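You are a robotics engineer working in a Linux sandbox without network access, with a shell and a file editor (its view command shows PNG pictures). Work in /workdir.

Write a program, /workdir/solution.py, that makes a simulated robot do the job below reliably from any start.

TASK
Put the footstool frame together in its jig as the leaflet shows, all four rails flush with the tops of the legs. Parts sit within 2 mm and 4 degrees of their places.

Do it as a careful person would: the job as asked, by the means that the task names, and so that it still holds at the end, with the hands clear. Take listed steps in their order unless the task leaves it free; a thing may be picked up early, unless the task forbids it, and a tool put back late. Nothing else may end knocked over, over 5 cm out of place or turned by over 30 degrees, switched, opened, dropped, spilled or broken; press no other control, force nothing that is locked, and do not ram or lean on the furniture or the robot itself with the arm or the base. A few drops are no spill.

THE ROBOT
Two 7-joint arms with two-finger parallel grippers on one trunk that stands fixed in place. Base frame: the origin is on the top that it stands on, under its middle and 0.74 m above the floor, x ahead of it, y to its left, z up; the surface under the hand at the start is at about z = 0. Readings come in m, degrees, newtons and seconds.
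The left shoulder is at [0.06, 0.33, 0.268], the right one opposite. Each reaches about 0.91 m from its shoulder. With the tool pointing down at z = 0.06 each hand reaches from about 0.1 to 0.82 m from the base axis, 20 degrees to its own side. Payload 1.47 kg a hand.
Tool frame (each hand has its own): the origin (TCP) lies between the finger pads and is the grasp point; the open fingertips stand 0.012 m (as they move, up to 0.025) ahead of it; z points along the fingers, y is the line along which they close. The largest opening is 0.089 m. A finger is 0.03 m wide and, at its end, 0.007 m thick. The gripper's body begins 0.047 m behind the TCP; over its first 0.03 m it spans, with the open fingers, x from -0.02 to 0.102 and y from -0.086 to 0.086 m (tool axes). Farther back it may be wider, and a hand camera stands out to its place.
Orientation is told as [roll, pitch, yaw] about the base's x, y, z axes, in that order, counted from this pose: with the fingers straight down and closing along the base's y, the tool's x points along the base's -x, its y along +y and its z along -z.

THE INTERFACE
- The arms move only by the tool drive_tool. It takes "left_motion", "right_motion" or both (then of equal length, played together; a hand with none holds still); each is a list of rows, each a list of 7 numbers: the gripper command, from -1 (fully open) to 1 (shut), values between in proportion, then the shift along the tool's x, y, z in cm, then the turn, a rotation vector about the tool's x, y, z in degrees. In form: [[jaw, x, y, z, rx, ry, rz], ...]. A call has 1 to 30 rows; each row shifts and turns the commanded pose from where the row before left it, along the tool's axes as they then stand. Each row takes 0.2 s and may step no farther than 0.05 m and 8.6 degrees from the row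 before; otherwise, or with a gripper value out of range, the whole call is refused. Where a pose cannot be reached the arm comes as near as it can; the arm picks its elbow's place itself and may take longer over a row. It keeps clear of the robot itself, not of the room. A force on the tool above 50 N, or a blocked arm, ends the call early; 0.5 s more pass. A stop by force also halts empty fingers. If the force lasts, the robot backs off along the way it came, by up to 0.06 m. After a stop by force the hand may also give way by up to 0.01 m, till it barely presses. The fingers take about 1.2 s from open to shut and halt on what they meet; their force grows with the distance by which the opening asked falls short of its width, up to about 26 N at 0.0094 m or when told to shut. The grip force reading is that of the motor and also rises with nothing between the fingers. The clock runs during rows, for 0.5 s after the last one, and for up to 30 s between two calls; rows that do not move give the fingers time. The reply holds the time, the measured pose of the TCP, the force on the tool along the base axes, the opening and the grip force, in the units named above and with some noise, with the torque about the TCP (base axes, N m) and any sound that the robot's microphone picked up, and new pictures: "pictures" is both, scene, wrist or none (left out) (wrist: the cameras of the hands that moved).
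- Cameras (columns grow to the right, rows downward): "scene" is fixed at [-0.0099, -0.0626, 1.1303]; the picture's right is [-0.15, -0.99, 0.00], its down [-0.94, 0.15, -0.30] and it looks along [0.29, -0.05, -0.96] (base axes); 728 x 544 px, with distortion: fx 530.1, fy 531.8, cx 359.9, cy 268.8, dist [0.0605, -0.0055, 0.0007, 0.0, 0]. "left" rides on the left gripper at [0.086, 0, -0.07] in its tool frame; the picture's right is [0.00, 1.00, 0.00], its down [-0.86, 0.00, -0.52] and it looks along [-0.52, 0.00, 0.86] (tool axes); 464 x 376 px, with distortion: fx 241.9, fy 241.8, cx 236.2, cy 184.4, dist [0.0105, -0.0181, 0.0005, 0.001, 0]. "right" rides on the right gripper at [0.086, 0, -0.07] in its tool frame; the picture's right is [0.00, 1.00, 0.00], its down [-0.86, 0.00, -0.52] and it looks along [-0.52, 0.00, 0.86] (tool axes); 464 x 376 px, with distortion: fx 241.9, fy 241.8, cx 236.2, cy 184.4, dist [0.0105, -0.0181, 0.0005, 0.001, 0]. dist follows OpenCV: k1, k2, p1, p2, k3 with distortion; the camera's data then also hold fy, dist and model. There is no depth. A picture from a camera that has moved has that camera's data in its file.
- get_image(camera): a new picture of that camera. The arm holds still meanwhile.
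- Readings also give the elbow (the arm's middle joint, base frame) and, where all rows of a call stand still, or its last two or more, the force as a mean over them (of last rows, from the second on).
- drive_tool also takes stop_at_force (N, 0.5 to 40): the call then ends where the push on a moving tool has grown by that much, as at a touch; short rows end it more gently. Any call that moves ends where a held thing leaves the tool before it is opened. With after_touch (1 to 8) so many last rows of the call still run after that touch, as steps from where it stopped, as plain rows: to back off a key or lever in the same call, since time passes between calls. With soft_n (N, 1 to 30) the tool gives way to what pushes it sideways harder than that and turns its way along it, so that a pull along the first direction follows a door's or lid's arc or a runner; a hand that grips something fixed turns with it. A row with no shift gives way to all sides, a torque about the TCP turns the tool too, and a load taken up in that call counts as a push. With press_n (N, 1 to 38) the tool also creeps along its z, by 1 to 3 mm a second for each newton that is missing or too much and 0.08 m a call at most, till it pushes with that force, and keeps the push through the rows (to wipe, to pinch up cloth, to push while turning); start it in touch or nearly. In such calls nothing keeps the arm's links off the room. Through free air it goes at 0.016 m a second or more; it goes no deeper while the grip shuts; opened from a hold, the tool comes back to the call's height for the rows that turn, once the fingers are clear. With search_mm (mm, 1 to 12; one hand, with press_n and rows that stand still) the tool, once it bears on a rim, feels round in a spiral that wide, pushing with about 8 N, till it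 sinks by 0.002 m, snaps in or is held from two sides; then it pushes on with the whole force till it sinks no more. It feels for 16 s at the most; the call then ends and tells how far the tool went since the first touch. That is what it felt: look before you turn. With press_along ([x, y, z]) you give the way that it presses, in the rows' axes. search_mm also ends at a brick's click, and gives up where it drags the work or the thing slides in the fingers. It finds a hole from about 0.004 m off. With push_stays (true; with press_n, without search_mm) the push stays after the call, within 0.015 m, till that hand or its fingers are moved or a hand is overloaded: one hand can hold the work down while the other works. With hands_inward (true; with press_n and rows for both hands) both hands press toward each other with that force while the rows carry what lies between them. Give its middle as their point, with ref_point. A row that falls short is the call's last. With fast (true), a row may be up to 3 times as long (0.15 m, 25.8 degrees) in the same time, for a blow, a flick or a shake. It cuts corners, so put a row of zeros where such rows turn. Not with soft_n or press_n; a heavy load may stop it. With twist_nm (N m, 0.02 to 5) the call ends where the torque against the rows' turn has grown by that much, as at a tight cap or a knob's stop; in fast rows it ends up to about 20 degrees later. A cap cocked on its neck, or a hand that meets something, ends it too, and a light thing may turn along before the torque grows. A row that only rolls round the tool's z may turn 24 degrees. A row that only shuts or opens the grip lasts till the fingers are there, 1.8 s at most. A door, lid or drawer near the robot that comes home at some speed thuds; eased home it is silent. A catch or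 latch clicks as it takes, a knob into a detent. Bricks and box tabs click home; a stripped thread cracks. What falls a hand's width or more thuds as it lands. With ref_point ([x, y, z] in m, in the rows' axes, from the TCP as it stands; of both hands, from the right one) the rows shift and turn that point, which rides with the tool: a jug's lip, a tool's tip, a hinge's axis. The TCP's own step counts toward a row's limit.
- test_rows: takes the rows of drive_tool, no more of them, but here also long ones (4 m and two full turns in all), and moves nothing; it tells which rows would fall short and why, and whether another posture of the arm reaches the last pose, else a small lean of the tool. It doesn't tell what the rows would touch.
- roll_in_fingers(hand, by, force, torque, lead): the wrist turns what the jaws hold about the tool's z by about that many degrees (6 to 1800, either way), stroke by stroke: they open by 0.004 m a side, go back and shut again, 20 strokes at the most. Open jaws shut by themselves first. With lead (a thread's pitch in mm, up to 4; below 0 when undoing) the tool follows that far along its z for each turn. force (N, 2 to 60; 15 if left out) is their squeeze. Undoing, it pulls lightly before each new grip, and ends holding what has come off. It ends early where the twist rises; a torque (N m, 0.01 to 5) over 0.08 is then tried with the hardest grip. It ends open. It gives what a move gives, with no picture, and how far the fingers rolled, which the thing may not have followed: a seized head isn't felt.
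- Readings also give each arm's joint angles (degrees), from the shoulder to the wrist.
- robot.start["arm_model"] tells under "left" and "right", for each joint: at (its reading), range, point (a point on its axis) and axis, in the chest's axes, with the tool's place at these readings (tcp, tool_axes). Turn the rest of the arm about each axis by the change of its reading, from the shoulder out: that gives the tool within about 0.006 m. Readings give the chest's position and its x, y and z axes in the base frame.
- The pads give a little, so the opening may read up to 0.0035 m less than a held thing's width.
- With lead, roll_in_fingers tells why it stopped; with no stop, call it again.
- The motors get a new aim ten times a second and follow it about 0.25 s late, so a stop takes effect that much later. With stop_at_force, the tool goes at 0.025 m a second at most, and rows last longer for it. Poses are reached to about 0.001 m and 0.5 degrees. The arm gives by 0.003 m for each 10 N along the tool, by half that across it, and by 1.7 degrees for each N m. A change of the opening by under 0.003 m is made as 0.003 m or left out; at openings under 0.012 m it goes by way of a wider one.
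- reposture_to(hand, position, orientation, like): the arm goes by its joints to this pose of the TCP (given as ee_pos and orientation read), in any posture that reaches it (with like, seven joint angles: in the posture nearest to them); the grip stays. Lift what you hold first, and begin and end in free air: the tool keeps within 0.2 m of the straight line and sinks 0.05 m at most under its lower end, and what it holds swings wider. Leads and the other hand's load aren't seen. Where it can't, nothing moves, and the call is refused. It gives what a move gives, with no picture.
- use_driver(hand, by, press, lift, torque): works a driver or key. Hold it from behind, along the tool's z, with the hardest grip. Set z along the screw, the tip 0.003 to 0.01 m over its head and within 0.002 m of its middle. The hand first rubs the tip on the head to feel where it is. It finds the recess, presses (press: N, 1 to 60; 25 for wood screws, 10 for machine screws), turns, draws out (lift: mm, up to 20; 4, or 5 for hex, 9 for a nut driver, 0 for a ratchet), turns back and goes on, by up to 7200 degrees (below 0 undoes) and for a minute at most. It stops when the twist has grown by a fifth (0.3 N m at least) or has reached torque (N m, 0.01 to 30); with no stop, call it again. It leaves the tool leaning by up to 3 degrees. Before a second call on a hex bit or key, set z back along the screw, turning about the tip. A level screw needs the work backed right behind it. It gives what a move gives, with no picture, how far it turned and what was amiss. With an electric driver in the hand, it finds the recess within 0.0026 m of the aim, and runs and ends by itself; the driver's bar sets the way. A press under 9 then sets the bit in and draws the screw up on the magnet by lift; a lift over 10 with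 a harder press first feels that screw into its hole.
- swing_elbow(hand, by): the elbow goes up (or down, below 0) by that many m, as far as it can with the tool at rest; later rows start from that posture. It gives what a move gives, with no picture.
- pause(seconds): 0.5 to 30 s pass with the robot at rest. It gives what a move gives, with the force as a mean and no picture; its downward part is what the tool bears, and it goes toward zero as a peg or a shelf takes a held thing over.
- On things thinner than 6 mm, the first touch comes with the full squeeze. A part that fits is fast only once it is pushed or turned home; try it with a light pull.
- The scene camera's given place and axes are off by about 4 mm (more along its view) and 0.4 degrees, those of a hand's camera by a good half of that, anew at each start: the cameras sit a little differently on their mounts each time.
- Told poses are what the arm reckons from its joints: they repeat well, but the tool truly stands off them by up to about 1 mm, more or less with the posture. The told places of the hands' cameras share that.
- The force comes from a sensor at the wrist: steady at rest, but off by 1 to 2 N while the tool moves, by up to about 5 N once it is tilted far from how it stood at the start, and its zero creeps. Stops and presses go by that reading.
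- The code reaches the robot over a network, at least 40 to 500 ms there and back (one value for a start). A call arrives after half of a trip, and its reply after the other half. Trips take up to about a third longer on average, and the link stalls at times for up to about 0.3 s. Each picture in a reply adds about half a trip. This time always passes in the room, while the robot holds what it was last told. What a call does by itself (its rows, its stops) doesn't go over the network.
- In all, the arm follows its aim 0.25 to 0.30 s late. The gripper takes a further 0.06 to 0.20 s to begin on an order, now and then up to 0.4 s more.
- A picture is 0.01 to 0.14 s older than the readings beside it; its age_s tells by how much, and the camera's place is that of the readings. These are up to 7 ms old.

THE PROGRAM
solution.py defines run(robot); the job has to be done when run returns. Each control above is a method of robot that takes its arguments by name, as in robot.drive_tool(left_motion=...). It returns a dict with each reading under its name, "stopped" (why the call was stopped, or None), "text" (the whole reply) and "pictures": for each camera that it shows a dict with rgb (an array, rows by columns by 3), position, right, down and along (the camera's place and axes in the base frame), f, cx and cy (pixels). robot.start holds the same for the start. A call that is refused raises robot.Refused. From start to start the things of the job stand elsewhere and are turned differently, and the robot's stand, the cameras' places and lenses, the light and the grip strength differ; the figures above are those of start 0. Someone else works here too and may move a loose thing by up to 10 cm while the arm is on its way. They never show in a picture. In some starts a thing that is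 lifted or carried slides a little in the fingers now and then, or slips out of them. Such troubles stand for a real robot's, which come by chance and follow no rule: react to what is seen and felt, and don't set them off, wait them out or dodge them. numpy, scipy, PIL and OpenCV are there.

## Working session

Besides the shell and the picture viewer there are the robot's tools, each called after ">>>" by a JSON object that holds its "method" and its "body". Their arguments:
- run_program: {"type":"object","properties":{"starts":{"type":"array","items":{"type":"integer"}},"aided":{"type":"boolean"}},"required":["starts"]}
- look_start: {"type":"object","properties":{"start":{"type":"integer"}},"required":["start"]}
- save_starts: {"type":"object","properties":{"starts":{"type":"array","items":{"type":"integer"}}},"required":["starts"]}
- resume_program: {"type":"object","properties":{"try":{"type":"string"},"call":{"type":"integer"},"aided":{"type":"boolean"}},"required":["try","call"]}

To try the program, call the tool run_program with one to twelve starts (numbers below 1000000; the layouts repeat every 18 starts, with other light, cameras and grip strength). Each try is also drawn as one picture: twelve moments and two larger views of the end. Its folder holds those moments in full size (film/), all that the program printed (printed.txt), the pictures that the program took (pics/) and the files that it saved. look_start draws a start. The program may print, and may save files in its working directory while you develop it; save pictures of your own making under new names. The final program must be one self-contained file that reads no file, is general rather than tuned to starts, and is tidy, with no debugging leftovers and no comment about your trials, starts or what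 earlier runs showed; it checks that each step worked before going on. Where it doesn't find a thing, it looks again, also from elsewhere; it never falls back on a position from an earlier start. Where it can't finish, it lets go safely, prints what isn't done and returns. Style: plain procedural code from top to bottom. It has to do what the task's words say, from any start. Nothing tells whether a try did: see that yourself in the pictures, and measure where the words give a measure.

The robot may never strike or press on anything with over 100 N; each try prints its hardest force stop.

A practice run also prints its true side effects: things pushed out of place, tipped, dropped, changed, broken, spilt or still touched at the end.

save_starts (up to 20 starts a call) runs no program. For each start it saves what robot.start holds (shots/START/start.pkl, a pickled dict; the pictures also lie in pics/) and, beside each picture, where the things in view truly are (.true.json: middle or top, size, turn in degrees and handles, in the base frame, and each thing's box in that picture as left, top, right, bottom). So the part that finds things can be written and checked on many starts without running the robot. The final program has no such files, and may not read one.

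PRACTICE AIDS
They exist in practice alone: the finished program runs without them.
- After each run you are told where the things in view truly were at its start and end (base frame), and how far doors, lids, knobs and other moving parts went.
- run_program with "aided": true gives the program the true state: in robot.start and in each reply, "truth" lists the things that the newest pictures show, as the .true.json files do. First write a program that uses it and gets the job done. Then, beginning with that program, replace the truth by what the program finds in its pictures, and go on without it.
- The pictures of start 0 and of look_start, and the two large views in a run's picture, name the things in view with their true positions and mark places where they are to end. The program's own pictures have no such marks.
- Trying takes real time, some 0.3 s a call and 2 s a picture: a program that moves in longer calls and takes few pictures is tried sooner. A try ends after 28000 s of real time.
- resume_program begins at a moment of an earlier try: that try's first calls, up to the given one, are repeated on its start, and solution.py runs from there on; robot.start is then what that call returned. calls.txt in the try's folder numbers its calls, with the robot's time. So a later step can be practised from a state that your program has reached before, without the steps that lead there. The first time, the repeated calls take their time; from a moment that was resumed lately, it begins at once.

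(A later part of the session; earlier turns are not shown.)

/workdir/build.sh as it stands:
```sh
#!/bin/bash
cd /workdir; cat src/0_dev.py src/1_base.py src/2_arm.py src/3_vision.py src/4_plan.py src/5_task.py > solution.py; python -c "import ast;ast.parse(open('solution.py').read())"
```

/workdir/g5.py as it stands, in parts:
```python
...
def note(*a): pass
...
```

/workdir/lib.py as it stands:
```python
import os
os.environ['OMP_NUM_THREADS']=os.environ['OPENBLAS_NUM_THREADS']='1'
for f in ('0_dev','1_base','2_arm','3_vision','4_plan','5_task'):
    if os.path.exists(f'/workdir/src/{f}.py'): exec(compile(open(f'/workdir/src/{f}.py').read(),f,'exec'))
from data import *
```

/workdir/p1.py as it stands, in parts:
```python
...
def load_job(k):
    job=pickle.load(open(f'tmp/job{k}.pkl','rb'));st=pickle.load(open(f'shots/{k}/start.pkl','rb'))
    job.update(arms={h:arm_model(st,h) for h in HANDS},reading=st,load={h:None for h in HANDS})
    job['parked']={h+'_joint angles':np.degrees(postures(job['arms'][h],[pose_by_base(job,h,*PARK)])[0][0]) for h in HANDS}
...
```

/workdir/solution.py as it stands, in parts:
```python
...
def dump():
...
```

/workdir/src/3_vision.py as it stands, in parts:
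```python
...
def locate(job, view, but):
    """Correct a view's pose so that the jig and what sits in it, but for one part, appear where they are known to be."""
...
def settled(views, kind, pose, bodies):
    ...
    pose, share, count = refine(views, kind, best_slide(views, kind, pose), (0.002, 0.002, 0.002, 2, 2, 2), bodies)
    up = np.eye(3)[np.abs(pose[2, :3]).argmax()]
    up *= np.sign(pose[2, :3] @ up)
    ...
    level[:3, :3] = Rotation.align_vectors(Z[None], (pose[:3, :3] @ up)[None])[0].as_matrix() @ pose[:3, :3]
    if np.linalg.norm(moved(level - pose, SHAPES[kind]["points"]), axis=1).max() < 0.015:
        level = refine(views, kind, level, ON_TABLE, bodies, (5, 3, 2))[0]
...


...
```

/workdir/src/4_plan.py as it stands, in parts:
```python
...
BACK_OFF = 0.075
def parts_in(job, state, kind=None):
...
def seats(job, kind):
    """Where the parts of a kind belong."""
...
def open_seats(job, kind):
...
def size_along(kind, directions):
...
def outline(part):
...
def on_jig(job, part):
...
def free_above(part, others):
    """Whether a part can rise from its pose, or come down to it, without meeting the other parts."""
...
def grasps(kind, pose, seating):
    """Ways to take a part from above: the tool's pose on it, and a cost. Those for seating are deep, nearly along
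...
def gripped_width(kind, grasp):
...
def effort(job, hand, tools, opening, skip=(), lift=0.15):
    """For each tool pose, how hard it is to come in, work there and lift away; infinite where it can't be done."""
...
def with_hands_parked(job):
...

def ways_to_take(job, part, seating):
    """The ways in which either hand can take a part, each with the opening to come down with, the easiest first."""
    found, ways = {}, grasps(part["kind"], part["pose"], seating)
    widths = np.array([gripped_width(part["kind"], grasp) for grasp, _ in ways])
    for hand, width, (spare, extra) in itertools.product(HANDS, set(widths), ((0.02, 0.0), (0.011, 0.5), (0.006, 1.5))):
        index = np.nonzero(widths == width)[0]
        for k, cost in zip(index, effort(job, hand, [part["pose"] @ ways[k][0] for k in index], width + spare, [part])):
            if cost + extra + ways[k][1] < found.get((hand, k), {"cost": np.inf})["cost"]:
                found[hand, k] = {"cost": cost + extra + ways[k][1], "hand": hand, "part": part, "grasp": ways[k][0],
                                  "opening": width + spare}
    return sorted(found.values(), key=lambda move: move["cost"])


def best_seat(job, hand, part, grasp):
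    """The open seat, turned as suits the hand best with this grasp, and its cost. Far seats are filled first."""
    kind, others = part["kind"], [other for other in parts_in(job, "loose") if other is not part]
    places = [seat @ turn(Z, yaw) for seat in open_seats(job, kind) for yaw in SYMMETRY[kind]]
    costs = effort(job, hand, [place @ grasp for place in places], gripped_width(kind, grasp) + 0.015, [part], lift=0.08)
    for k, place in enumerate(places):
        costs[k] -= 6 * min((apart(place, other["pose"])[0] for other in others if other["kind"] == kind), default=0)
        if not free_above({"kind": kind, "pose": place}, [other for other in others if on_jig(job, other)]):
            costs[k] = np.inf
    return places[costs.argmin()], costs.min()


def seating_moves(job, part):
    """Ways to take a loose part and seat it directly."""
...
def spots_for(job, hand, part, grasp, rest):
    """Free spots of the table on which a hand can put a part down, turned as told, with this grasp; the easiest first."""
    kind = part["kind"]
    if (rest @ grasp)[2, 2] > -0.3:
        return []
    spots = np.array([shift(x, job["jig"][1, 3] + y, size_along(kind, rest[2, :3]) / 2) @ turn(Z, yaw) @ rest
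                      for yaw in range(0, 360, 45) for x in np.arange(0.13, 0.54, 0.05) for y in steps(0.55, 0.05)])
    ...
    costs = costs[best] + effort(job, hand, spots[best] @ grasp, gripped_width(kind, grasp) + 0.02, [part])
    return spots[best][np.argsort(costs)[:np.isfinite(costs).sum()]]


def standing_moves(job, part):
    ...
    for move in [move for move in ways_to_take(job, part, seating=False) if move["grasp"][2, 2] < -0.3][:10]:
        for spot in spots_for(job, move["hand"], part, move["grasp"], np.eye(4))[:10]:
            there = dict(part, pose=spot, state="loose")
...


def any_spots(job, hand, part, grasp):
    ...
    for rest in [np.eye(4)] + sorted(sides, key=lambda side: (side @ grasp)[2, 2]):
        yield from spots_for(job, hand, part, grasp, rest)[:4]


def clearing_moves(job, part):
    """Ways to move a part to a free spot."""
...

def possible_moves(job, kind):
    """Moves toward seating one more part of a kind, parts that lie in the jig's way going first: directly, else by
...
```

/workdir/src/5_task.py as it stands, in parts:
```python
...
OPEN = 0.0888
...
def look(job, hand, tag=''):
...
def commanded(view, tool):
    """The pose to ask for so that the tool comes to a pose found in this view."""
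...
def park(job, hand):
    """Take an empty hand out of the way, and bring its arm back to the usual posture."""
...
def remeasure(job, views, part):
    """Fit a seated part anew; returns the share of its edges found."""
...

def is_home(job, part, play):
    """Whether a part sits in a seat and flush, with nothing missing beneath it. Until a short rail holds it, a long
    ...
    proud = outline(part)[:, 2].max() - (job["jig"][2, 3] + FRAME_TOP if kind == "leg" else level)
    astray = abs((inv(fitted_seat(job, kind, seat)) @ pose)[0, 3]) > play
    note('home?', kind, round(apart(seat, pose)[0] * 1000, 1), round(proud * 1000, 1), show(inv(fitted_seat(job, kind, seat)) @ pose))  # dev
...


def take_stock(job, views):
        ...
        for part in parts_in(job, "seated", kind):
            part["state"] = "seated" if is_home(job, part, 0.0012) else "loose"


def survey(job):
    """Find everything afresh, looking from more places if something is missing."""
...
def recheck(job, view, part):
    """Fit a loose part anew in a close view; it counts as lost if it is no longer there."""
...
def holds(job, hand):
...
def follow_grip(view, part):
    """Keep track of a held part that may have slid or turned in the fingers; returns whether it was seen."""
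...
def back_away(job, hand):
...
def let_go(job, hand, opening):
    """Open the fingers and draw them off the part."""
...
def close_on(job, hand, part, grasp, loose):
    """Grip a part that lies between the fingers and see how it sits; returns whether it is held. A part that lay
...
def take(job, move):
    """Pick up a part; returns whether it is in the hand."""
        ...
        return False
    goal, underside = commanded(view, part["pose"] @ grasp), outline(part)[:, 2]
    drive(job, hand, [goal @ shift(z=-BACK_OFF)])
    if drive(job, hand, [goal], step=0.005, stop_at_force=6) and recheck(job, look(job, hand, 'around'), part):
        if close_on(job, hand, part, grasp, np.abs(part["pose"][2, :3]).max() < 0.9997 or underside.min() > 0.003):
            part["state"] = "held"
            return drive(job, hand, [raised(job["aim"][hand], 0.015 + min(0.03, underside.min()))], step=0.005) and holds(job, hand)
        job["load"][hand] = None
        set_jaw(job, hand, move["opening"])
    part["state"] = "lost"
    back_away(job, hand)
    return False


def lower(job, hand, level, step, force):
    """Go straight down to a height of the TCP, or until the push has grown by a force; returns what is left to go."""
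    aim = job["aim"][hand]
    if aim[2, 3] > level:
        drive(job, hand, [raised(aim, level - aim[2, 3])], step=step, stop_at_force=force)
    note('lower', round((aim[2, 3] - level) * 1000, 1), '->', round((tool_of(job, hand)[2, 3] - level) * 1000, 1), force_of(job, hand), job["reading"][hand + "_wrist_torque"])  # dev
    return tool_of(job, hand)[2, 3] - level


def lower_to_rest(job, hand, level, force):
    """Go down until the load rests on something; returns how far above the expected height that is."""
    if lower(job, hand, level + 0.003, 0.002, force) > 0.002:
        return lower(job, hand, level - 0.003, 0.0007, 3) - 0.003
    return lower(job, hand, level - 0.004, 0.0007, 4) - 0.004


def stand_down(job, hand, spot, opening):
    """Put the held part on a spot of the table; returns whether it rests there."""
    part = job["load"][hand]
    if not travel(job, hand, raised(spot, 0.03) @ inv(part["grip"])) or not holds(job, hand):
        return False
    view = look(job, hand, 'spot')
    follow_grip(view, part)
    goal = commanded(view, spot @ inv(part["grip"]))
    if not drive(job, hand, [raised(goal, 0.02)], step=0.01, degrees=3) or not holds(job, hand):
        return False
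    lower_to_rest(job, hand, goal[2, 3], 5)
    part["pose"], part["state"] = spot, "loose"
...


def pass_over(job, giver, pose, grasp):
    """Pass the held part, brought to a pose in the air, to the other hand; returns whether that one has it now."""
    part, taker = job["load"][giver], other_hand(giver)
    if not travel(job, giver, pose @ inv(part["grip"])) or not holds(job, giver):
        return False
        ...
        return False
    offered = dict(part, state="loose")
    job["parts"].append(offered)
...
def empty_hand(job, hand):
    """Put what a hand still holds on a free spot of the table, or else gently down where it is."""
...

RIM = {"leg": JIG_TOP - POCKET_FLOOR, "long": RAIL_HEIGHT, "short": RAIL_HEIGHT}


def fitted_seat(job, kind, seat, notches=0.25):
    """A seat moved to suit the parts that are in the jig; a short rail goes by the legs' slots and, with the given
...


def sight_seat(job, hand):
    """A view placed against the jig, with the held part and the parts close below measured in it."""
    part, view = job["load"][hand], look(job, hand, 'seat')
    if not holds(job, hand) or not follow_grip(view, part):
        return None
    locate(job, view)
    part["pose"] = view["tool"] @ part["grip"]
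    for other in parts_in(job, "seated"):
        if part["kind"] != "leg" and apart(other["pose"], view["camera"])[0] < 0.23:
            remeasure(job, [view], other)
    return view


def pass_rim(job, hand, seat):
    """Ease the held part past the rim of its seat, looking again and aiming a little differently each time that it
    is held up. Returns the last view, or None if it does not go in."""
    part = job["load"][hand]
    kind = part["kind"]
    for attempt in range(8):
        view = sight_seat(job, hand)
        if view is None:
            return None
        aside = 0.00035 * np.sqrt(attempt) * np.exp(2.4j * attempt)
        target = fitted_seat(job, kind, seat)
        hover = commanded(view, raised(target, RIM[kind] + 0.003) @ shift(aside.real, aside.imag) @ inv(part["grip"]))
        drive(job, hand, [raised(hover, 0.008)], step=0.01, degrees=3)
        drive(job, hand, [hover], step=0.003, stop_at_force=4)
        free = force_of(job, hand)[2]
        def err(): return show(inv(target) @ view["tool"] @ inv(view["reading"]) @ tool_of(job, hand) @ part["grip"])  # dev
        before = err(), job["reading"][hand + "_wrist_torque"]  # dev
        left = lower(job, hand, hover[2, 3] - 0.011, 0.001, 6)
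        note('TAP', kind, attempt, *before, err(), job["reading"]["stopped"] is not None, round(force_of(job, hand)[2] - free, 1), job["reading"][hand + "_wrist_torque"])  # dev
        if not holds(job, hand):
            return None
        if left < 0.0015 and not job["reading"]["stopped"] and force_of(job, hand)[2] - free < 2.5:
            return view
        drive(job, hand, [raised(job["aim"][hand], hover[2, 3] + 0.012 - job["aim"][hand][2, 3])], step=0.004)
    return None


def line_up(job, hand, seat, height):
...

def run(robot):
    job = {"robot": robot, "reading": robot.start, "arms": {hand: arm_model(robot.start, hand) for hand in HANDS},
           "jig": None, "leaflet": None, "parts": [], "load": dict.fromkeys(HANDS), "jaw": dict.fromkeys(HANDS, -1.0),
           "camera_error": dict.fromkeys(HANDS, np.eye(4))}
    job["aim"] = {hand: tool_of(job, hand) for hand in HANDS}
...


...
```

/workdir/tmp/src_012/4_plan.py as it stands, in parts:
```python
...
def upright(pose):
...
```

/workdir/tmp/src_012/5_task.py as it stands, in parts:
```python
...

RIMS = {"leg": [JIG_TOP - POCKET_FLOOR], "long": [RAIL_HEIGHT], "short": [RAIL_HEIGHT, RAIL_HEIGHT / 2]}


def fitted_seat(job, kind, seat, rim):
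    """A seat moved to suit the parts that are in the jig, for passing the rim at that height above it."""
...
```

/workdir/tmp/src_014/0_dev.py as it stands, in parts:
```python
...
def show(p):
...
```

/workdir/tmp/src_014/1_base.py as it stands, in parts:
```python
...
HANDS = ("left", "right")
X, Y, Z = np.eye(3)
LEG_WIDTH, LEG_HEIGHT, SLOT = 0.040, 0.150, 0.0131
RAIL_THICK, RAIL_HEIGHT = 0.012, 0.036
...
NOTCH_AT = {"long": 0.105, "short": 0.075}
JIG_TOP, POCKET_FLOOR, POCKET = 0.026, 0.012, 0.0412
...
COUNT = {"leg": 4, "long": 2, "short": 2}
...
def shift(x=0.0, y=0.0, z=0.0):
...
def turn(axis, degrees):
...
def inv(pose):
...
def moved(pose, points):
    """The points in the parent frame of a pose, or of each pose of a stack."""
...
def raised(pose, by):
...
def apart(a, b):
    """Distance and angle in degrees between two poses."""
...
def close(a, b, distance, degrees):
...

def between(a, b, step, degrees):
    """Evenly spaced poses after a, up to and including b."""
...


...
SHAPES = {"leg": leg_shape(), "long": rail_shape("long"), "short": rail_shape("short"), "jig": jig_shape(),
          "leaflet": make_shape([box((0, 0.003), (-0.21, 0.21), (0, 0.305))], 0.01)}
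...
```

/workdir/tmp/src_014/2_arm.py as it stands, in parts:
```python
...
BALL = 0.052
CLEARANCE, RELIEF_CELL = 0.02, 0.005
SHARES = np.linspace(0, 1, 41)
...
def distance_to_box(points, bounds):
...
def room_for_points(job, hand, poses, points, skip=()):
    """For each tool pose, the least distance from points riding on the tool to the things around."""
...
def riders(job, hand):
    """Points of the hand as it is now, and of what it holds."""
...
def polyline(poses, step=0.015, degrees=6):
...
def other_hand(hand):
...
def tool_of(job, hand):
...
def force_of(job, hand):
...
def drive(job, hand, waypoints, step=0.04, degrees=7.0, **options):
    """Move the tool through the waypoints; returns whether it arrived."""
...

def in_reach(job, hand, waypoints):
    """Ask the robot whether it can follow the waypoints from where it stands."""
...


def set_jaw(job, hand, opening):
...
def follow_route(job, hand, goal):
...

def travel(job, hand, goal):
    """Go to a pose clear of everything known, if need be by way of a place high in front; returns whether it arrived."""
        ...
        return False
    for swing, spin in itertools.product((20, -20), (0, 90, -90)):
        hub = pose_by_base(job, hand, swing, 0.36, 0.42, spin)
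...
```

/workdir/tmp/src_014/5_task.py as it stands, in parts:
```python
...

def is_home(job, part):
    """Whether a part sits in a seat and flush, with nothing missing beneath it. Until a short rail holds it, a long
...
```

```bash
cd /workdir && cat runs/014_start0/printed.txt | cut -c1-220 | sed -n 1,400p | awk 'NR>95' | head -150
```

```text
[182|264] recheck leg (0.1 0.1 0.6 | -0.09 -0.10 0.14) 0.89 152
[185|268] gripped 0.04 25.8 (14.3 0.7 50.6 | 164.90 -0.00 -90.17) 0.92 [ 0.1 -0.2  0.3]
[194|284] elbow [ 44.6  27.4  31.6  92.  -18.   79.8  -9.5] [ 59.2  24.6  13.3  92.4 -10.3  78.2 -14.8] [0.0005 0.0656]
[195|288] grip (-0.1 0.1 0.1 | -0.03 0.13 0.03) 0.91 slid (-0.1 0.1 0.1 | -0.03 0.13 0.03) 0.91
[195|288]    grip now (14.3 0.8 50.6 | 164.87 -0.03 -90.14) 0.9
[195|288] locate [-0.16 -0.33  0.01  0.03 -0.    0.03] 0.91 180
[200|296] lower 10.9 -> -0.8 [ 0.2  0.3 -1.7] [0.04, 0.03, 0.01]
[200|296] TAP leg 0 (0.1 0.2 16.7 | -0.20 -0.10 -0.08) [0.06, 0.0, 0.0] (-0.1 0.3 5.2 | 0.00 -0.10 -0.08) False -0.1 [0.04, 0.03, 0.01]
[201|297] lower 2.9 -> -0.5 [-0.1  0.6 -1.7] [0.16, -0.06, 0.01]
[204|300] not arrived left [0.0045 0.1294] stopped in row 8 (left hand): the force on the tool changed by as much as was asked; the commanded pose now lies on the row's line, as far along as the tool got
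[204|300] lower 6.9 -> 4.5 [ 0.1 -0.2  0.3] [0.11, -0.01, 0.01]
[204|300] PROUD leg 0.5
[211|309] locate [ 0.24 -0.66  0.16 -0.02 -0.04  0.01] 0.9 427
[211|309] remeasure leg (-75.1 -104.9 86.9 | -0.02 0.00 -0.15) 0.97 110
[211|311] MOVE left leg (362.8 371.4 75.4 | -0.00 0.01 35.06) (0.0 0.0 50.0 | 180.00 0.00 -0.00) 5.0 0.06 []
[220|320] elbow [ 13.2 -33.4 -19.2 149.7 -11.7  62.8  37.7] [ -2.2 -31.7  -5.  149.9  -3.2  61.8  30.2] [0.0005 0.2009]
[222|322] recheck leg (-1.0 0.3 -0.2 | 0.04 0.01 -0.53) 0.92 106
[222|322] recheck leg (-0.4 -1.0 -0.3 | 0.02 -0.04 -0.87) 0.88 130
[228|329] recheck leg (-0.2 -0.0 0.1 | 0.02 -0.09 0.04) 0.84 152
[232|333] gripped 0.04 25.7 (0.1 0.7 49.5 | -179.94 0.23 0.17) 0.88 [ 0.  -0.2  0. ]
[240|345] elbow [ 21.6  -1.4  16.6 128.5   1.   52.9  37.5] [ 21.6  -1.4  16.6 128.5   1.   52.9  37.5] [0.0004 0.2173]
[241|351] grip (0.1 0.0 -0.0 | -0.00 0.12 -0.03) 0.92 slid (0.1 0.0 -0.0 | -0.00 0.12 -0.03) 0.92
[241|351]    grip now (0.2 0.7 49.4 | -179.95 0.30 0.14) 0.92
[241|351] locate [ 0.61 -0.54  0.05  0.    0.    0.04] 0.8 138
[246|357] lower 10.9 -> -0.8 [-0.2  0.  -1.7] [0.03, 0.07, -0.02]
[246|357] TAP leg 0 (0.2 -0.3 16.6 | -0.08 0.03 0.23) [0.03, 0.0, -0.01] (0.0 -0.4 5.2 | -0.08 0.03 0.23) False -0.2 [0.03, 0.07, -0.02]
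[247|359] lower 2.9 -> 0.2 [ 0.  -0.1 -1.5] [0.01, -0.01, -0.01]
[249|361] not arrived left [0.0042 0.1488] stopped in row 8 (left hand): the force on the tool changed by as much as was asked; the commanded pose now lies on the row's line, as far along as the tool got
[249|361] lower 7.0 -> 4.2 [-0.6 -0.1 -0.1] [0.08, 0.03, -0.01]
[249|361] PROUD leg 0.2
[257|369] locate [ 0.55 -0.2  -0.22  0.02  0.01  0.08] 0.81 342
[257|369] remeasure leg (74.8 104.8 86.9 | 0.01 0.04 0.41) 0.9 115
[257|370] MOVE left leg (237.8 367.1 75.0 | 0.06 0.01 139.78) (0.0 0.0 53.1 | -180.00 15.00 -90.00) 8.1 0.06 []
[265|380] recheck leg (-0.7 -0.3 -0.2 | -0.06 -0.02 0.44) 0.91 135
[272|389] recheck leg (-0.0 0.7 0.5 | -0.12 0.01 0.12) 0.9 154
[275|395] gripped 0.04 26.0 (12.8 0.6 51.6 | 164.73 0.16 -90.39) 0.87 [-0.5 -0.1 -0.2]
[285|417] grip (0.1 0.0 -0.1 | 0.04 -0.05 -0.03) 0.86 slid (0.1 0.0 -0.1 | 0.04 -0.05 -0.03) 0.86
[285|417]    grip now (12.8 0.6 51.5 | 164.73 0.21 -90.41) 0.87
[285|417] locate [-0.26 -0.3   0.37  0.   -0.02 -0.09] 0.81 95
[291|426] lower 11.0 -> -0.5 [-0.5  0.6 -2. ] [0.19, 0.1, 0.02]
[291|426] TAP leg 0 (-0.0 0.4 16.8 | 0.13 -0.17 -0.34) [0.05, -0.05, -0.01] (-0.3 0.4 5.5 | 0.13 0.03 -0.28) False -0.4 [0.19, 0.1, 0.02]
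[292|428] lower 2.9 -> -0.4 [-0.6  0.5 -1.6] [0.14, 0.0, 0.0]
[294|432] not arrived left [0.0042 0.2031] stopped in row 7 (left hand): the force on the tool changed by as much as was asked; the commanded pose now lies on the row's line, as far along as the tool got
[294|432] lower 6.9 -> 4.2 [-0.2  0.5 -0.2] [0.16, 0.0, 0.0]
[294|432] PROUD leg 0.2
[302|440] locate [-0.12 -0.53  0.91 -0.03 -0.03 -0.05] 0.83 298
[302|440] remeasure leg (-75.2 105.3 86.9 | -0.00 -0.01 -0.35) 0.85 110
[302|441] MOVE right long (287.8 -263.2 18.6 | -0.01 0.01 177.64) (-40.0 0.0 12.9 | 180.00 0.00 180.00) 6.3 0.023 []
[309|448] elbow [  4.3 -40.1 -19.2 116.6 -12.4 101.7  17. ] [ -7.  -38.  -13.2 116.9  -8.2 100.4  11.1] [0.0007 0.0734]
[309|448] reposture left [ -7.  -38.  -13.2 116.9  -8.2 100.4  11.1]
[316|455] elbow [-12.2 -42.1  22.8 153.2  16.3  68.    0.9] [ -6.  -40.6  17.3 153.5  12.4  66.7   4.5] [0.0006 0.3039]
[318|460] recheck short (0.8 0.2 -0.1 | 0.02 0.00 0.01) 0.87 89
[318|460] recheck short (1.6 0.4 -0.2 | 0.04 0.01 0.07) 0.88 182
[318|460] recheck long (1.2 0.1 -0.1 | 0.00 -0.02 0.09) 0.96 127
[324|467] recheck long (0.0 -0.1 -0.2 | -0.00 -0.02 -0.12) 0.79 80
[327|471] gripped 0.012 25.8 (-39.5 0.1 13.7 | -179.81 -0.08 -179.87) 0.75 [ 0.2 -0.6 -0.3]
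[336|486] elbow [ 27.4 -19.9  28.9 136.9  10.9  61.1 -40.5] [ 27.3 -19.9  28.9 136.9  10.9  61.1 -40.5] [0.0007 0.2139]
[337|489] grip (-0.2 0.1 0.9 | -0.00 0.11 -0.03) 0.92 slid (-0.2 0.1 1.7 | 0.00 0.71 -0.04) 0.91
[337|489]    grip now (-39.5 0.1 13.8 | -179.81 -0.07 -179.88) 0.89
[337|489] locate [ 0.72 -0.44  0.13 -0.1   0.02  0.06] 0.82 337
[337|489] remeasure leg (-75.0 104.8 86.8 | 0.03 0.01 -0.56) 0.7 36
[344|496] lower 11.0 -> 0.0 [-0.1 -0.8 -1. ] [0.15, -0.01, -0.03]
[344|496] TAP long 0 (-0.2 0.1 39.4 | 0.14 -0.33 0.21) [0.18, 0.02, 0.01] (-0.2 -0.5 28.3 | 0.14 -0.33 0.11) False -0.2 [0.15, -0.01, -0.03]
[347|500] lower 23.0 -> 0.6 [ 0.  -0.6 -0.7] [0.13, -0.01, -0.05]
[348|503] grip (-0.5 0.1 1.7 | 0.00 0.40 0.04) 0.85 slid (-0.5 0.1 2.4 | 0.00 1.04 0.02) 0.84
[348|503]    grip now (-39.9 0.2 15.8 | -179.81 -0.47 -179.84) 0.85
[348|503] locate [ 1.29 -0.03 -0.07 -0.02 -0.05  0.15] 0.69 188
[348|503] remeasure leg (74.9 105.2 86.9 | 0.01 0.04 0.25) 0.87 20
[348|503] remeasure leg (-75.2 105.0 86.7 | 0.03 -0.02 -0.45) 0.9 88
[348|503] line up (-0.6 0.0 -1.2 | 0.07 0.09 0.01) [ 0.2 -1.  -1. ]
[350|507] grip (-0.1 0.0 0.2 | -0.00 -0.01 0.02) 0.87 slid (-0.1 0.0 0.2 | -0.00 -0.01 0.02) 0.87
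[350|507]    grip now (-39.9 0.2 15.8 | -179.81 -0.47 -179.83) 0.87
[350|507] locate [ 1.16  0.01  0.04  0.01 -0.03  0.17] 0.72 191
[350|507] remeasure leg (74.9 105.4 86.9 | 0.03 0.03 0.08) 0.69 20
[350|507] remeasure leg (-75.1 104.9 86.7 | 0.04 -0.03 -0.29) 0.82 66
[350|507] line up (0.5 0.1 0.5 | 0.06 0.10 0.00) [ 0.3 -0.7 -1.3]
[353|512] grip (-0.1 0.0 0.3 | 0.00 0.06 -0.00) 0.83 slid (-0.1 0.0 0.3 | 0.00 0.06 -0.00) 0.83
[353|512]    grip now (-39.9 0.3 15.8 | -179.81 -0.47 -179.83) 0.86
[353|512] locate [ 1.13 -0.02  0.04  0.01 -0.03  0.16] 0.73 191
[353|512] remeasure leg (74.9 105.4 86.9 | 0.03 0.03 0.07) 0.86 20
[353|512] remeasure leg (-75.1 104.9 86.7 | 0.04 -0.04 -0.24) 0.81 66
[353|512] line up (0.5 0.1 0.4 | 0.06 0.09 0.02) [ 0.  -0.8 -1.4]
[355|517] grip (-0.1 0.0 0.4 | 0.00 0.08 0.00) 0.81 slid (-0.1 0.0 0.4 | 0.00 0.08 0.00) 0.81
[355|517]    grip now (-39.9 0.3 15.8 | -179.81 -0.46 -179.84) 0.86
[355|517] locate [ 0.85 -0.38 -0.08 -0.01 -0.05  0.1 ] 0.81 206
[355|517] remeasure leg (74.9 105.1 86.9 | 0.01 0.04 0.32) 0.83 20
[355|517] remeasure leg (-75.1 104.8 86.6 | 0.07 -0.03 -0.25) 0.88 87
[355|517] line up (-0.4 0.1 0.2 | 0.07 0.07 0.04) [-0.1 -0.7 -1.2]
[358|523] grip (-0.2 0.0 0.7 | 0.00 0.14 0.01) 0.86 slid (-0.2 0.0 0.7 | 0.00 0.14 0.01) 0.86
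[358|523]    grip now (-39.9 0.3 15.8 | -179.81 -0.46 -179.84) 0.84
[358|523] locate [ 0.8  -0.41 -0.12 -0.02 -0.04  0.09] 0.81 210
[358|523] remeasure leg (75.0 105.1 86.9 | 0.01 0.04 0.32) 0.87 20
[358|523] remeasure leg (-75.1 104.8 86.6 | 0.09 -0.04 -0.16) 0.83 86
[358|523] line up (-0.4 0.1 0.2 | 0.08 0.07 0.06) [-0.1 -0.8 -1.1]
[359|525] lower 2.0 -> -0.1 [ 0.1 -0.7 -0.7] [0.12, 0.0, -0.04]
[362|530] not arrived right [0.0029 0.2597] stopped in row 10 (right hand): the force on the tool changed by as much as was asked; the commanded pose now lies on the row's line, as far along as the tool got
[362|530] lower 7.0 -> 2.8 [ 0.2 -1.1  0.4] [0.24, 0.03, -0.04]
[362|530] PROUD long -1.2
[370|540] locate [ 0.21 -0.2   0.07 -0.1   0.04 -0.01] 0.86 498
[370|540] remeasure leg (-75.1 104.9 86.5 | 0.09 -0.03 -0.07) 0.91 65
[370|540] remeasure leg (-75.0 -105.2 87.0 | -0.00 0.03 -0.07) 0.96 96
[370|540] remeasure long (-75.3 0.1 144.0 | -0.00 0.04 -89.86) 0.87 105
[370|540] MOVE right long (360.5 -544.3 18.6 | -0.00 0.01 -0.61) (40.0 -0.0 12.9 | 180.00 0.00 -0.00) 9.6 0.032 []
[379|550] recheck short (-0.4 -0.2 -0.2 | -0.03 -0.03 0.03) 0.93 109
[379|550] recheck long (-0.4 -0.2 -0.3 | -0.00 -0.02 -0.01) 0.89 127
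[385|556] recheck long (-0.2 -0.3 -0.2 | 0.00 0.03 -0.01) 0.86 80
[388|561] gripped 0.012 26.1 (-39.2 0.3 13.2 | 179.89 -0.07 0.00) 0.82 [ 0.5 -1.  -0.1]
[400|579] elbow [ 22.6   1.4  20.3 118.1  -0.5  60.8 -46.9] [ 22.6   1.3  20.3 118.1  -0.4  60.8 -47. ] [0.0007 0.1732]
[401|582] grip (-0.1 0.1 0.1 | -0.00 -0.17 -0.03) 0.97 slid (-0.1 0.1 0.1 | -0.00 -0.17 -0.03) 0.97
[401|582]    grip now (-39.2 0.4 13.2 | 179.89 -0.08 -0.02) 0.96
[401|582] locate [ 0.62  0.02 -0.54 -0.03  0.01 -0.04] 0.81 369
[401|582] remeasure leg (75.3 104.6 86.9 | 0.02 0.07 0.12) 0.83 37
[407|589] lower 11.0 -> -0.4 [ 0.4 -0.4 -0.4] [0.1, 0.02, 0.01]
[407|589] TAP long 0 (0.5 -0.4 38.9 | 0.03 0.10 0.17) [0.12, 0.04, 0.01] (0.3 -0.4 27.7 | 0.03 0.10 0.17) False 0.5 [0.1, 0.02, 0.01]
[410|593] lower 23.0 -> -0.1 [ 0.7 -0.5 -1.2] [0.13, 0.05, 0.0]
[411|596] grip (-0.3 0.1 1.2 | -0.00 0.23 0.03) 0.88 slid (-0.3 0.1 1.2 | -0.00 0.23 0.03) 0.88
[411|596]    grip now (-39.5 0.4 14.5 | 179.89 0.14 0.01) 0.88
[411|596] locate [ 0.73 -0.1  -0.05 -0.05 -0.05 -0.1 ] 0.62 193
[411|596] remeasure long (-75.8 0.1 144.1 | -0.01 0.03 -89.95) 0.93 18
[411|596] remeasure leg (74.9 104.6 86.7 | 0.05 0.04 0.25) 0.8 66
[411|596] remeasure leg (-75.4 105.1 86.5 | 0.08 -0.03 -0.15) 1.0 24
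[411|596] line up (0.2 -0.2 -1.5 | 0.01 -0.05 0.22) [ 0.4 -0.6 -1.1]
[413|598] lower 0.4 -> 0.2 [ 0.2 -0.6 -1.2] [0.13, 0.03, 0.0]
[416|602] not arrived right [0.0031 0.1007] stopped in row 11 (right hand): the force on the tool changed by as much as was asked; the commanded pose now lies on the row's line, as far along as the tool got
[416|602] lower 7.0 -> 3.0 [-0.2 -0.7  0.2] [0.17, 0.01, 0.01]
[416|602] PROUD long -1.0
[423|611] locate [ 0.25 -0.53 -0.23 -0.07  0.02  0.03] 0.87 583
[423|611] remeasure leg (75.1 104.5 86.6 | 0.05 0.05 0.14) 0.91 67
[423|611] remeasure leg (74.9 -105.1 87.0 | 0.03 0.03 -0.06) 0.99 96
[423|611] remeasure long (74.8 0.0 144.0 | 0.01 -0.02 90.04) 0.85 105
[423|612] MOVE right short (394.6 -315.0 19.0 | 0.01 -0.01 171.41) (-28.0 0.0 12.9 | 180.00 0.00 180.00) 5.7 0.032 []
[433|622] recheck short (-0.0 -1.0 -0.0 | -0.00 -0.01 -0.31) 0.91 36
[433|622] recheck short (0.6 -0.4 -0.1 | 0.00 -0.00 0.10) 0.87 103
[439|629] recheck short (0.5 -0.1 -0.2 | -0.02 -0.02 -0.03) 0.82 84
[442|634] gripped 0.012 25.3 (-27.4 0.2 13.3 | 179.93 0.08 -179.80) 0.79 [ 0.7 -0.6 -0.1]
[451|650] elbow [ 18.5   5.3  35.  114.4  -3.9  61.4  55.4] [ 18.5   5.2  34.9 114.5  -3.9  61.3  55.3] [0.0009 0.3153]
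[452|653] grip (-0.0 -0.0 0.1 | 0.00 -0.54 -0.02) 0.85 slid (7.5 0.0 1.8 | -0.00 1.20 -0.02) 0.86
[452|653]    grip now (-27.5 0.1 13.3 | 179.94 0.10 -179.82) 0.77
[452|653] locate [ 1.17 -0.18 -0.33  0.05 -0.04  0.03] 0.85 354
[452|653] remeasure long (74.8 0.1 144.0 | 0.04 -0.01 90.00) 0.92 75
[452|653] remeasure leg (74.6 104.7 86.6 | 0.04 0.02 0.43) 0.96 41
[458|662] lower 10.9 -> -1.4 [ 0.4 -0.4 -0.9] [0.11, 0.04, 0.02]
[458|662] TAP short 0 (-0.9 -0.4 38.2 | 0.08 0.22 -0.33) [0.13, 0.1, 0.0] (-0.7 -0.4 26.7 | -0.02 -0.18 -0.23) False 0.0 [0.11, 0.04, 0.02]
[459|664] lower 4.8 -> -0.3 [ 0.2 -0.3 -0.9] [0.09, 0.0, 0.02]
[460|667] grip (0.1 -0.0 0.6 | -0.00 -0.33 -0.01) 0.83 slid (8.9 -0.0 5.0 | 0.00 3.79 0.01) 0.58
[460|667]    grip now (-27.5 0.1 13.3 | 179.94 0.12 -179.83) 0.77
[460|667] locate [ 1.32  0.01 -0.3   0.04  0.    0.09] 0.84 260
[460|667] remeasure long (74.7 0.2 144.0 | 0.08 -0.01 90.01) 0.86 57
[460|667] remeasure leg (74.6 104.7 86.6 | 0.04 0.02 0.20) 0.94 58
[460|667] line up (-1.1 0.1 -0.4 | 0.00 -0.20 -0.41) [ 0.1 -0.4 -1. ]
```

```bash
cd /workdir && python - <<'EOF'
import re
def sub(f,a,b,n=1):
    s=open(f).read(); assert s.count(a)>=1,(f,a); 
    if n==1: assert s.count(a)==1,(f,a,s.count(a))
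    open(f,'w').write(s.replace(a,b))
def between(f,a,b,new):
    s=open(f).read(); i=s.index(a); j=s.index(b,i) if b else len(s)
    open(f,'w').write(s[:i]+new+s[j:])
B,A,V,P,T=['src/%s.py'%n for n in('1_base','2_arm','3_vision','4_plan','5_task')]

sub(B,'''def between(a, b, step, degrees):''','''def squared(pose):
    """The pose turned about its origin by the least that brings one of its axes upright."""
    up = pose[:3, np.abs(pose[2, :3]).argmax()]
    level = pose.copy()
    level[:3, :3] = Rotation.align_vectors(Z[None], np.sign(up[2]) * up[None])[0].as_matrix() @ pose[:3, :3]
    return level


def between(a, b, step, degrees):''')
between(V,'    up = np.eye(3)[np.abs(pose[2, :3]).argmax()]','    if np.linalg.norm(moved(level - pose','''    level = squared(pose)
    level[2, 3] = size_along(kind, level[2, :3]) / 2
''')

sub(A,'CLEARANCE, RELIEF_CELL = 0.02, 0.005','CLEARANCE, RELIEF_CELL = 0.03, 0.005')
sub(A,'''def in_reach(job, hand, waypoints):''','''def creep(job, hand, goal, points):
    """Bring points that ride on the tool to where they are at the goal, going by the readings, as the joints stick."""
    for _ in range(6):
        tool = tool_of(job, hand)
        note('   creep', np.round(moved(goal - tool, points) * 1000, 1).tolist())  # dev
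        if (np.abs(moved(goal - tool, points)) < [0.0003, 0.0003, 0.0008]).all() \\
                or not drive(job, hand, [goal @ inv(tool) @ job["aim"][hand]], step=0.002, degrees=1, stop_at_force=5):
            return


def in_reach(job, hand, waypoints):''')
between(A,'def travel(job, hand, goal):','    for swing, spin in itertools.product((20, -20)','''def side_step(job, hand):
    """Move a load level, out from under whatever keeps it from rising; returns whether there was need and room."""
    start, points = job["aim"][hand], riders(job, hand)
    asides = [turn(Z, yaw)[:2, 0] * distance for distance in (0.0, 0.025, 0.05, 0.08) for yaw in range(0, 360, 30)]
    ways = [polyline([start, shift(*aside) @ start, shift(*aside, 0.12) @ start])[1:] for aside in asides]
    rooms = np.array([room_for_points(job, hand, way, points, [job["load"][hand]]).min() for way in ways])
    best = (np.minimum(rooms, 0.015) - 0.05 * np.linalg.norm(asides, axis=1)).argmax()
    note('side step', asides[best], rooms[0], rooms[best])  # dev
    return rooms[best] > max(0.002, rooms[0]) and drive(job, hand, [shift(*asides[best]) @ start], step=0.005, stop_at_force=6)


def travel(job, hand, goal):
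    """Go to a pose clear of everything known, if need be by way of a place high in front; returns whether it arrived."""
    if follow_route(job, hand, goal):
        return True
    if not job["reading"]["stopped"] and job["load"][hand] and side_step(job, hand) and follow_route(job, hand, goal):
        return True
    if job["reading"]["stopped"]:
        return False
''')

# ---- plan
between(P,'def ways_to_take(job, part, seating):','def best_seat(','''def ways_to_take(job, part, seating):
    """The ways in which either hand can take a part, each with the opening to come down with, the easiest first.
    A way that has failed counts as harder, and is given up the second time."""
    found, ways = {}, grasps(part["kind"], part["pose"], seating)
    widths = np.array([gripped_width(part["kind"], grasp) for grasp, _ in ways])
    for hand, width, (spare, extra) in itertools.product(HANDS, set(widths), ((0.02, 0.0), (0.011, 0.5), (0.006, 1.5))):
        index = np.nonzero(widths == width)[0]
        tools = [part["pose"] @ ways[k][0] for k in index]
        for k, tool, cost in zip(index, tools, effort(job, hand, tools, width + spare, [part])):
            failures = sum(close(tool, other, 0.008, 6) for other in job["failed"][hand])
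            cost += extra + ways[k][1] + 4 * failures
            if failures < 2 and cost < found.get((hand, k), {"cost": np.inf})["cost"]:
                found[hand, k] = {"cost": cost, "hand": hand, "part": part, "grasp": ways[k][0], "opening": width + spare}
    return sorted(found.values(), key=lambda move: move["cost"])


def in_the_way(job, part):
    """Whether a part lies on the jig, or so near it that the frame would hem it in."""
    gap = distance_to_box(moved(inv(job["jig"]), outline(part) * [1, 1, 0]), SHAPES["jig"]["bounds"]).min()
    frame = [{"kind": kind, "pose": seat, "state": "seated"} for kind in COUNT for seat in seats(job, kind)]
    return on_jig(job, part) or gap < 0.08 and not ways_to_take(dict(job, parts=frame), part, part["pose"][2, 2] > 0.99)


''')
sub(P,'''    if (rest @ grasp)[2, 2] > -0.3:
        return []
''','''    if (rest @ grasp)[2, 2] > -0.3:
        return
''')
sub(P,'''    return spots[best][np.argsort(costs)[:np.isfinite(costs).sum()]]
''','''    for spot in spots[best][np.argsort(costs)[:min(25, np.isfinite(costs).sum())]]:
        if not in_the_way(job, dict(part, pose=spot)):
            yield spot
''')
sub(P,'''        for spot in spots_for(job, move["hand"], part, move["grasp"], np.eye(4))[:10]:''','''        for spot in itertools.islice(spots_for(job, move["hand"], part, move["grasp"], np.eye(4)), 10):''')
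sub(P,'''        yield from spots_for(job, hand, part, grasp, rest)[:4]''','''        yield from itertools.islice(spots_for(job, hand, part, grasp, rest), 4)''')
between(P,'def possible_moves(job, kind):',None,'''def room_making_moves(job, parts):
    """Ways to take away a neighbour of these parts, loose ones and the nearest first."""
    gaps = [(min(distance_to_box(moved(inv(other["pose"]), outline(part)), SHAPES[other["kind"]]["bounds"]).min()
                 for part in parts) + 0.03 * (other["state"] == "seated"), other)
            for other in job["parts"] if parts and not any(other is part for part in parts)]
    for gap, other in sorted(gaps, key=lambda entry: entry[0]):
        if gap < 0.09 and free_above(other, job["parts"]):
            yield from clearing_moves(job, other)


def possible_moves(job, kind):
    """Moves toward seating one more part of a kind, parts that lie in the frame's way going first: directly, else by
    way of a better place or grasp, else by first taking away a neighbour."""
    job = with_hands_parked(job)
    strays = [part for part in parts_in(job, "loose") if in_the_way(job, part)]
    for wanted in (strays, parts_in(job, "loose", kind)):
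        free = [part for part in wanted if free_above(part, job["parts"])]
        due = [part for part in free if part["kind"] == kind]
        yield from sorted((move for part in due for move in seating_moves(job, part)), key=lambda move: move["cost"])
        for moves, parts in ((standing_moves, free), (passing_moves, due), (clearing_moves, free)):
            for part in parts:
                yield from moves(job, part)
        yield from room_making_moves(job, [part for part in wanted if wanted is not strays or not ways_to_take(job, part, False)])
''')

# ---- task
between(T,'    goal, underside = commanded(view, part["pose"] @ grasp)','def lower(job, hand','''    goal, underside = commanded(view, part["pose"] @ grasp), outline(part)[:, 2]
    drive(job, hand, [goal @ shift(z=-BACK_OFF)])
    if drive(job, hand, [goal], step=0.005, stop_at_force=6) and recheck(job, look(job, hand, 'around'), part):
        if close_on(job, hand, part, grasp, np.abs(part["pose"][2, :3]).max() < 0.9997 or underside.min() > 0.003):
            part["state"] = "held"
            return lift(job, hand, 0.015 + min(0.03, underside.min()))
        job["load"][hand] = None
        set_jaw(job, hand, move["opening"])
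    part["state"] = "lost"
    back_away(job, hand)
    return False


def lift(job, hand, by):
    """Raise the held part. One that is a little tilted has its low end raised first, so that it does not bind."""
    part = job["load"][hand]
    pose = job["aim"][hand] @ part["grip"]
    if 1.5 < apart(pose, squared(pose))[1] < 15:
        sunk = moved(pose - squared(pose), SHAPES[part["kind"]]["points"])[:, 2].max()
        drive(job, hand, [raised(squared(pose), sunk) @ inv(part["grip"])], step=0.002, degrees=1, stop_at_force=8)
    return drive(job, hand, [raised(job["aim"][hand], by)], step=0.005) and holds(job, hand)


def bring(job, hand, pose, height):
    """Carry the held part to a height over a pose, and set that right if it slid on the way. Returns the view from
    there, or None if the part is gone or can no longer be brought to the pose."""
    part = job["load"][hand]
    for _ in range(4):
        grasp = inv(part["grip"])
        if np.isinf(effort(with_hands_parked(job), hand, [pose @ grasp], part["width"] + 0.012, [part], height)[0]) \\
                or not travel(job, hand, raised(pose, height) @ grasp) or not holds(job, hand):
            return None
        view = look(job, hand, 'brought')
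        if not follow_grip(view, part):
            return None
        if close(grasp, inv(part["grip"]), 0.005, 3):
            return view
    return None


''')
between(T,'''    if not travel(job, hand, raised(spot, 0.03) @ inv(part["grip"])) or not holds(job, hand):''','''    goal = commanded(view, spot @ inv''','''    view = bring(job, hand, spot, CLEARANCE)
    if view is None:
        return False
''')
sub(T,'''    if not drive(job, hand, [raised(goal, 0.02)], step=0.01, degrees=3) or not holds(job, hand):''','''    if not drive(job, hand, [raised(goal, 0.015)], step=0.005, degrees=2, stop_at_force=6) or not holds(job, hand):''')
between(T,'''    if not travel(job, giver, pose @ inv(part["grip"])) or not holds(job, giver):''','''    offered = dict(part''','''    if bring(job, giver, pose, 0.0) is None:
        return False
''')
between(T,'RIM = {"leg"','def fitted_seat','''RIMS = {"leg": [JIG_TOP - POCKET_FLOOR], "long": [RAIL_HEIGHT], "short": [RAIL_HEIGHT, RAIL_HEIGHT / 2]}


''')
between(T,'def sight_seat(job, hand):','def run(robot):','''def sight_seat(job, hand):
    """A view placed against the jig, with the held part and the parts close below measured in it; None if any of
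    that fails."""
    part, view = job["load"][hand], look(job, hand, 'seat')
    if not holds(job, hand) or not follow_grip(view, part) or not locate(job, view, part):
        return None
    part["pose"] = view["tool"] @ part["grip"]
    for other in parts_in(job, "seated"):
        if part["kind"] != "leg" and apart(other["pose"], view["camera"])[0] < 0.23:
            remeasure(job, [view], other)
    return view


def line_up(job, hand, seat, offset):
    """Bring the held part to an offset from its seat; returns the tool's height with the part home, or None."""
    part = job["load"][hand]
    kind = part["kind"]
    joints = np.outer([-1, 1], NOTCH_AT[kind] * X) if kind != "leg" else np.outer([-1], LEG_HEIGHT / 2 * Z)
    for _ in range(4):
        view = sight_seat(job, hand)
        if view is None:
            return None
        target = fitted_seat(job, kind, seat, 0.25 if offset[2, 3] > RAIL_HEIGHT else 0.75)
        goal = commanded(view, target @ offset @ inv(part["grip"]))
        note('line up', show(inv(target) @ part["pose"]), 'target', show(inv(job["jig"]) @ target))  # dev
        if close(goal, view["reading"], 0.008, 3):
            creep(job, hand, goal, moved(part["grip"], joints))
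            return goal[2, 3] - offset[2, 3]
        drive(job, hand, [raised(goal, 0.004)], step=0.004, degrees=2, stop_at_force=5)
    return None


def bearing(job, hand):
    """The upward force on the tool, and the torque that would turn a part between the pads."""
    return np.array([force_of(job, hand)[2], job["reading"][hand + "_wrist_torque"] @ tool_of(job, hand)[:3, 1]])


def pass_rim(job, hand, seat, rim, free):
    """Ease the held part past a rim so high over its seat, looking again and aiming a little differently each time
    that it is held up; returns whether it got past."""
    for attempt in range(14):
        aside = 0.00042 * np.sqrt(attempt) * np.exp(2.4j * attempt)
        home = line_up(job, hand, seat, shift(aside.real, aside.imag, rim + 0.003))
        if home is None:
            return False
        left = lower(job, hand, home + rim - 0.004, 0.0008, 4)
        note('TAP', job["load"][hand]["kind"], rim, attempt, round(left * 1000, 1), np.round(bearing(job, hand) - free, 2))  # dev
        if left < 0.0015 and (np.abs(bearing(job, hand) - free) < (2.2, 0.2)).all():
            return holds(job, hand)
        drive(job, hand, [raised(job["aim"][hand], home + rim + 0.004 - job["aim"][hand][2, 3])], step=0.003)
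    return False


def confirm_seat(job, hand, part):
    """Look at a part that was just put in, and at its neighbours; returns whether it is seen in its seat."""
    set_jaw(job, hand, OPEN)
    view = look(job, hand, 'seated')
    if not locate(job, view, part):
        return False
    for other in parts_in(job, "seated"):
        if other is not part and apart(other["pose"], part["pose"])[0] < 0.14:
            remeasure(job, [view], other)
    return remeasure(job, [view], part) > 0.55 and is_home(job, part)


def seat_load(job, hand):
    """Put the held part into a seat and let go; returns whether it is in."""
    part = job["load"][hand]
    kind = part["kind"]
    seat, cost = best_seat(with_hands_parked(job), hand, part, inv(part["grip"]))
    if np.isinf(cost) or bring(job, hand, seat, RIMS[kind][0] + CLEARANCE) is None:
        return False
    free = bearing(job, hand)
    if not all(pass_rim(job, hand, seat, rim, free) for rim in RIMS[kind]):
        return False
    home = line_up(job, hand, seat, shift(z=0.005))
    if home is None or lower_to_rest(job, hand, home, 7) > 0.002 or not holds(job, hand):
        return False
    part["pose"], part["state"] = fitted_seat(job, kind, seat, 0.75), "seated"
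    let_go(job, hand, part["width"] + 0.02)
    return confirm_seat(job, hand, part)


# ---------------------------------------------------------------- the job

def carry_out(job, move):
    hand = move["hand"]
    note('MOVE', hand, move["part"]["kind"], show(move["part"]["pose"]), show(move["grasp"]), round(move["cost"], 1), move["opening"], list(move)[5:])  # dev
    if not park(job, other_hand(hand)) or not take(job, move):
        return False
    if "spot" in move:
        return stand_down(job, hand, move["spot"], move["opening"])
    if "meeting" in move:
        if not pass_over(job, hand, *move["meeting"]):
            return False
        hand = other_hand(hand)
    return seat_load(job, hand)


def assemble(job):
    """Seat the parts in the leaflet's order. After a setback, after taking a part off the jig, and at the end,
    everything is looked at afresh."""
    surveyed = True
    for _ in range(60):
        if _time.time() - _T0 > _CAP: return note('CAP')  # dev
        kind = next((kind for kind in COUNT if open_seats(job, kind)), None)
        move = next(possible_moves(job, kind), None) if kind else None
        if move is None and surveyed:
            return
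        if move is not None:
            part, surveyed = move["part"], False
            before = dict(part)
            if not carry_out(job, move):
                note('FAILED')  # dev
                job["failed"][move["hand"]].append(before["pose"] @ move["grasp"])
                if part["pose"] is before["pose"] and part["state"] != "lost" and not job["reading"]["stopped"]:
                    continue
            elif not on_jig(job, before):
                continue
            for hand in HANDS:
                if job["load"][hand] is not None:
                    empty_hand(job, hand)
        survey(job)
        surveyed = True


''')
sub(T,'''           "camera_error": dict.fromkeys(HANDS, np.eye(4))}''','''           "camera_error": dict.fromkeys(HANDS, np.eye(4)), "failed": {hand: [] for hand in HANDS}}''')
sub(T,'def is_home(job, part, play):','def is_home(job, part):')
sub(T,'[0, 3]) > play','[0, 3]) > 0.0015')
sub(T,'is_home(job, part, 0.0012)','is_home(job, part)')
EOF
sed -i "s/load={h:None for h in HANDS})/load={h:None for h in HANDS},failed={h:[] for h in HANDS})/" p1.py
./build.sh; grep -n "short\b" runs/014_start0/printed.txt | sed -n 1,5p; sed -n 1,12p runs/014_start0/calls.txt; awk '$0 ~ /45[0-9]\.|46[0-9]\./' runs/014_start0/calls.txt | cut -c1-150 | head -40
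```

```text
18:[88|118] remeasure short (0.3 -105.4 144.5 | 0.01 -0.00 0.14) 0.15 1042
19:[88|118] remeasure short (-0.1 104.9 143.2 | 0.01 0.01 -0.03) 0.17 1266
31:[88|151]    guess short (395.4 -314.9 19.0 | -0.00 -0.01 171.40) 0.85
32:[88|151] found short (395.4 -314.9 19.0 | -0.00 -0.01 171.40) 0.85
33:[88|151]    guess short (249.8 -405.9 18.9 | 0.00 -0.00 -167.36) 0.85
1 1.4 s drive_tool
2 2.7 s drive_tool
3 6.5 s reposture_to
4 10.1 s reposture_to
5 10.9 s drive_tool
6 11.2 s test_rows
7 12.4 s drive_tool
8 13.5 s pause
9 13.6 s get_image
10 13.9 s test_rows
11 16.6 s drive_tool
12 17.6 s pause
316 450.2 s drive_tool
317 451.1 s swing_elbow
318 452.3 s pause
319 452.4 s get_image
320 453.8 s drive_tool
321 455.0 s drive_tool
322 457.8 s drive_tool
323 459.1 s drive_tool
324 460.2 s pause
325 460.3 s get_image
326 461.5 s drive_tool
327 462.8 s pause
328 462.9 s get_image
329 465.1 s drive_tool
```

```bash
cd /workdir && cat > mkres.py <<'EOF'
# usage: mkres.py run t bodyfile : builds a solution.py that starts from the logged job state nearest to t
import sys,pickle,base64,subprocess,zlib
r,t,body=sys.argv[1],float(sys.argv[2]),sys.argv[3]
L=pickle.load(open(f'runs/{r}/log.pkl','rb'));e=min(L,key=lambda e:abs(e['reading']['t']-t))
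job=e['job'];job.setdefault('failed',{'left':[],'right':[]})
subprocess.run('./build.sh')
s=open('solution.py').read()
s+='''

def run(robot):
    import base64,zlib
    job=_pickle.loads(zlib.decompress(base64.b64decode(%r)))
    job.update(robot=robot,reading=robot.pause(seconds=0.5));_JOB['job']=job
    try: body(job)
    finally: dump()
'''%base64.b64encode(zlib.compress(pickle.dumps(job)))+open(body).read()
open('solution.py','w').write(s)
calls=[l.split() for l in open(f'runs/{r}/calls.txt')]
print(e['tag'],e['reading']['t'],[c for c in calls if c[3]=='get_image' and 0<=float(c[1])-e['reading']['t']+0.06<1.5][:1])
EOF
cat > tmp/b1.py <<'EOF'

def body(job):
    hand='right';part=job['load'][hand]
    seat=min(open_seats(job,'short'),key=lambda s:apart(s,part['pose'])[0])
    if seat[:3,0]@part['pose'][:3,0]<0: seat=seat@turn(Z,180)
    free=bearing(job,hand)
    seq=[(0,0)]+[(d*s,0) for d in(0.7,1.0,1.4,1.9) for s in(1,-1)]+[(0,0)]+[(0,d*s) for d in(0.7,1.0,1.4,1.9) for s in(1,-1)]+[(0,0)]
    for dx,dy in seq:
        home=line_up(job,hand,seat,shift(dx/1000,dy/1000,0.021))
        if home is None: return note('lost')
        left=lower(job,hand,home+0.014,0.0008,4)
        note('TAP',dx,dy,round(left*1000,1),np.round(bearing(job,hand)-free,2))
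        drive(job,hand,[raised(job['aim'][hand],home+0.022-job['aim'][hand][2,3])],step=0.003)
EOF
python mkres.py 014_start0 460.2 tmp/b1.py
```

```text
seat 460.2 [['325', '460.3', 's', 'get_image']]
```

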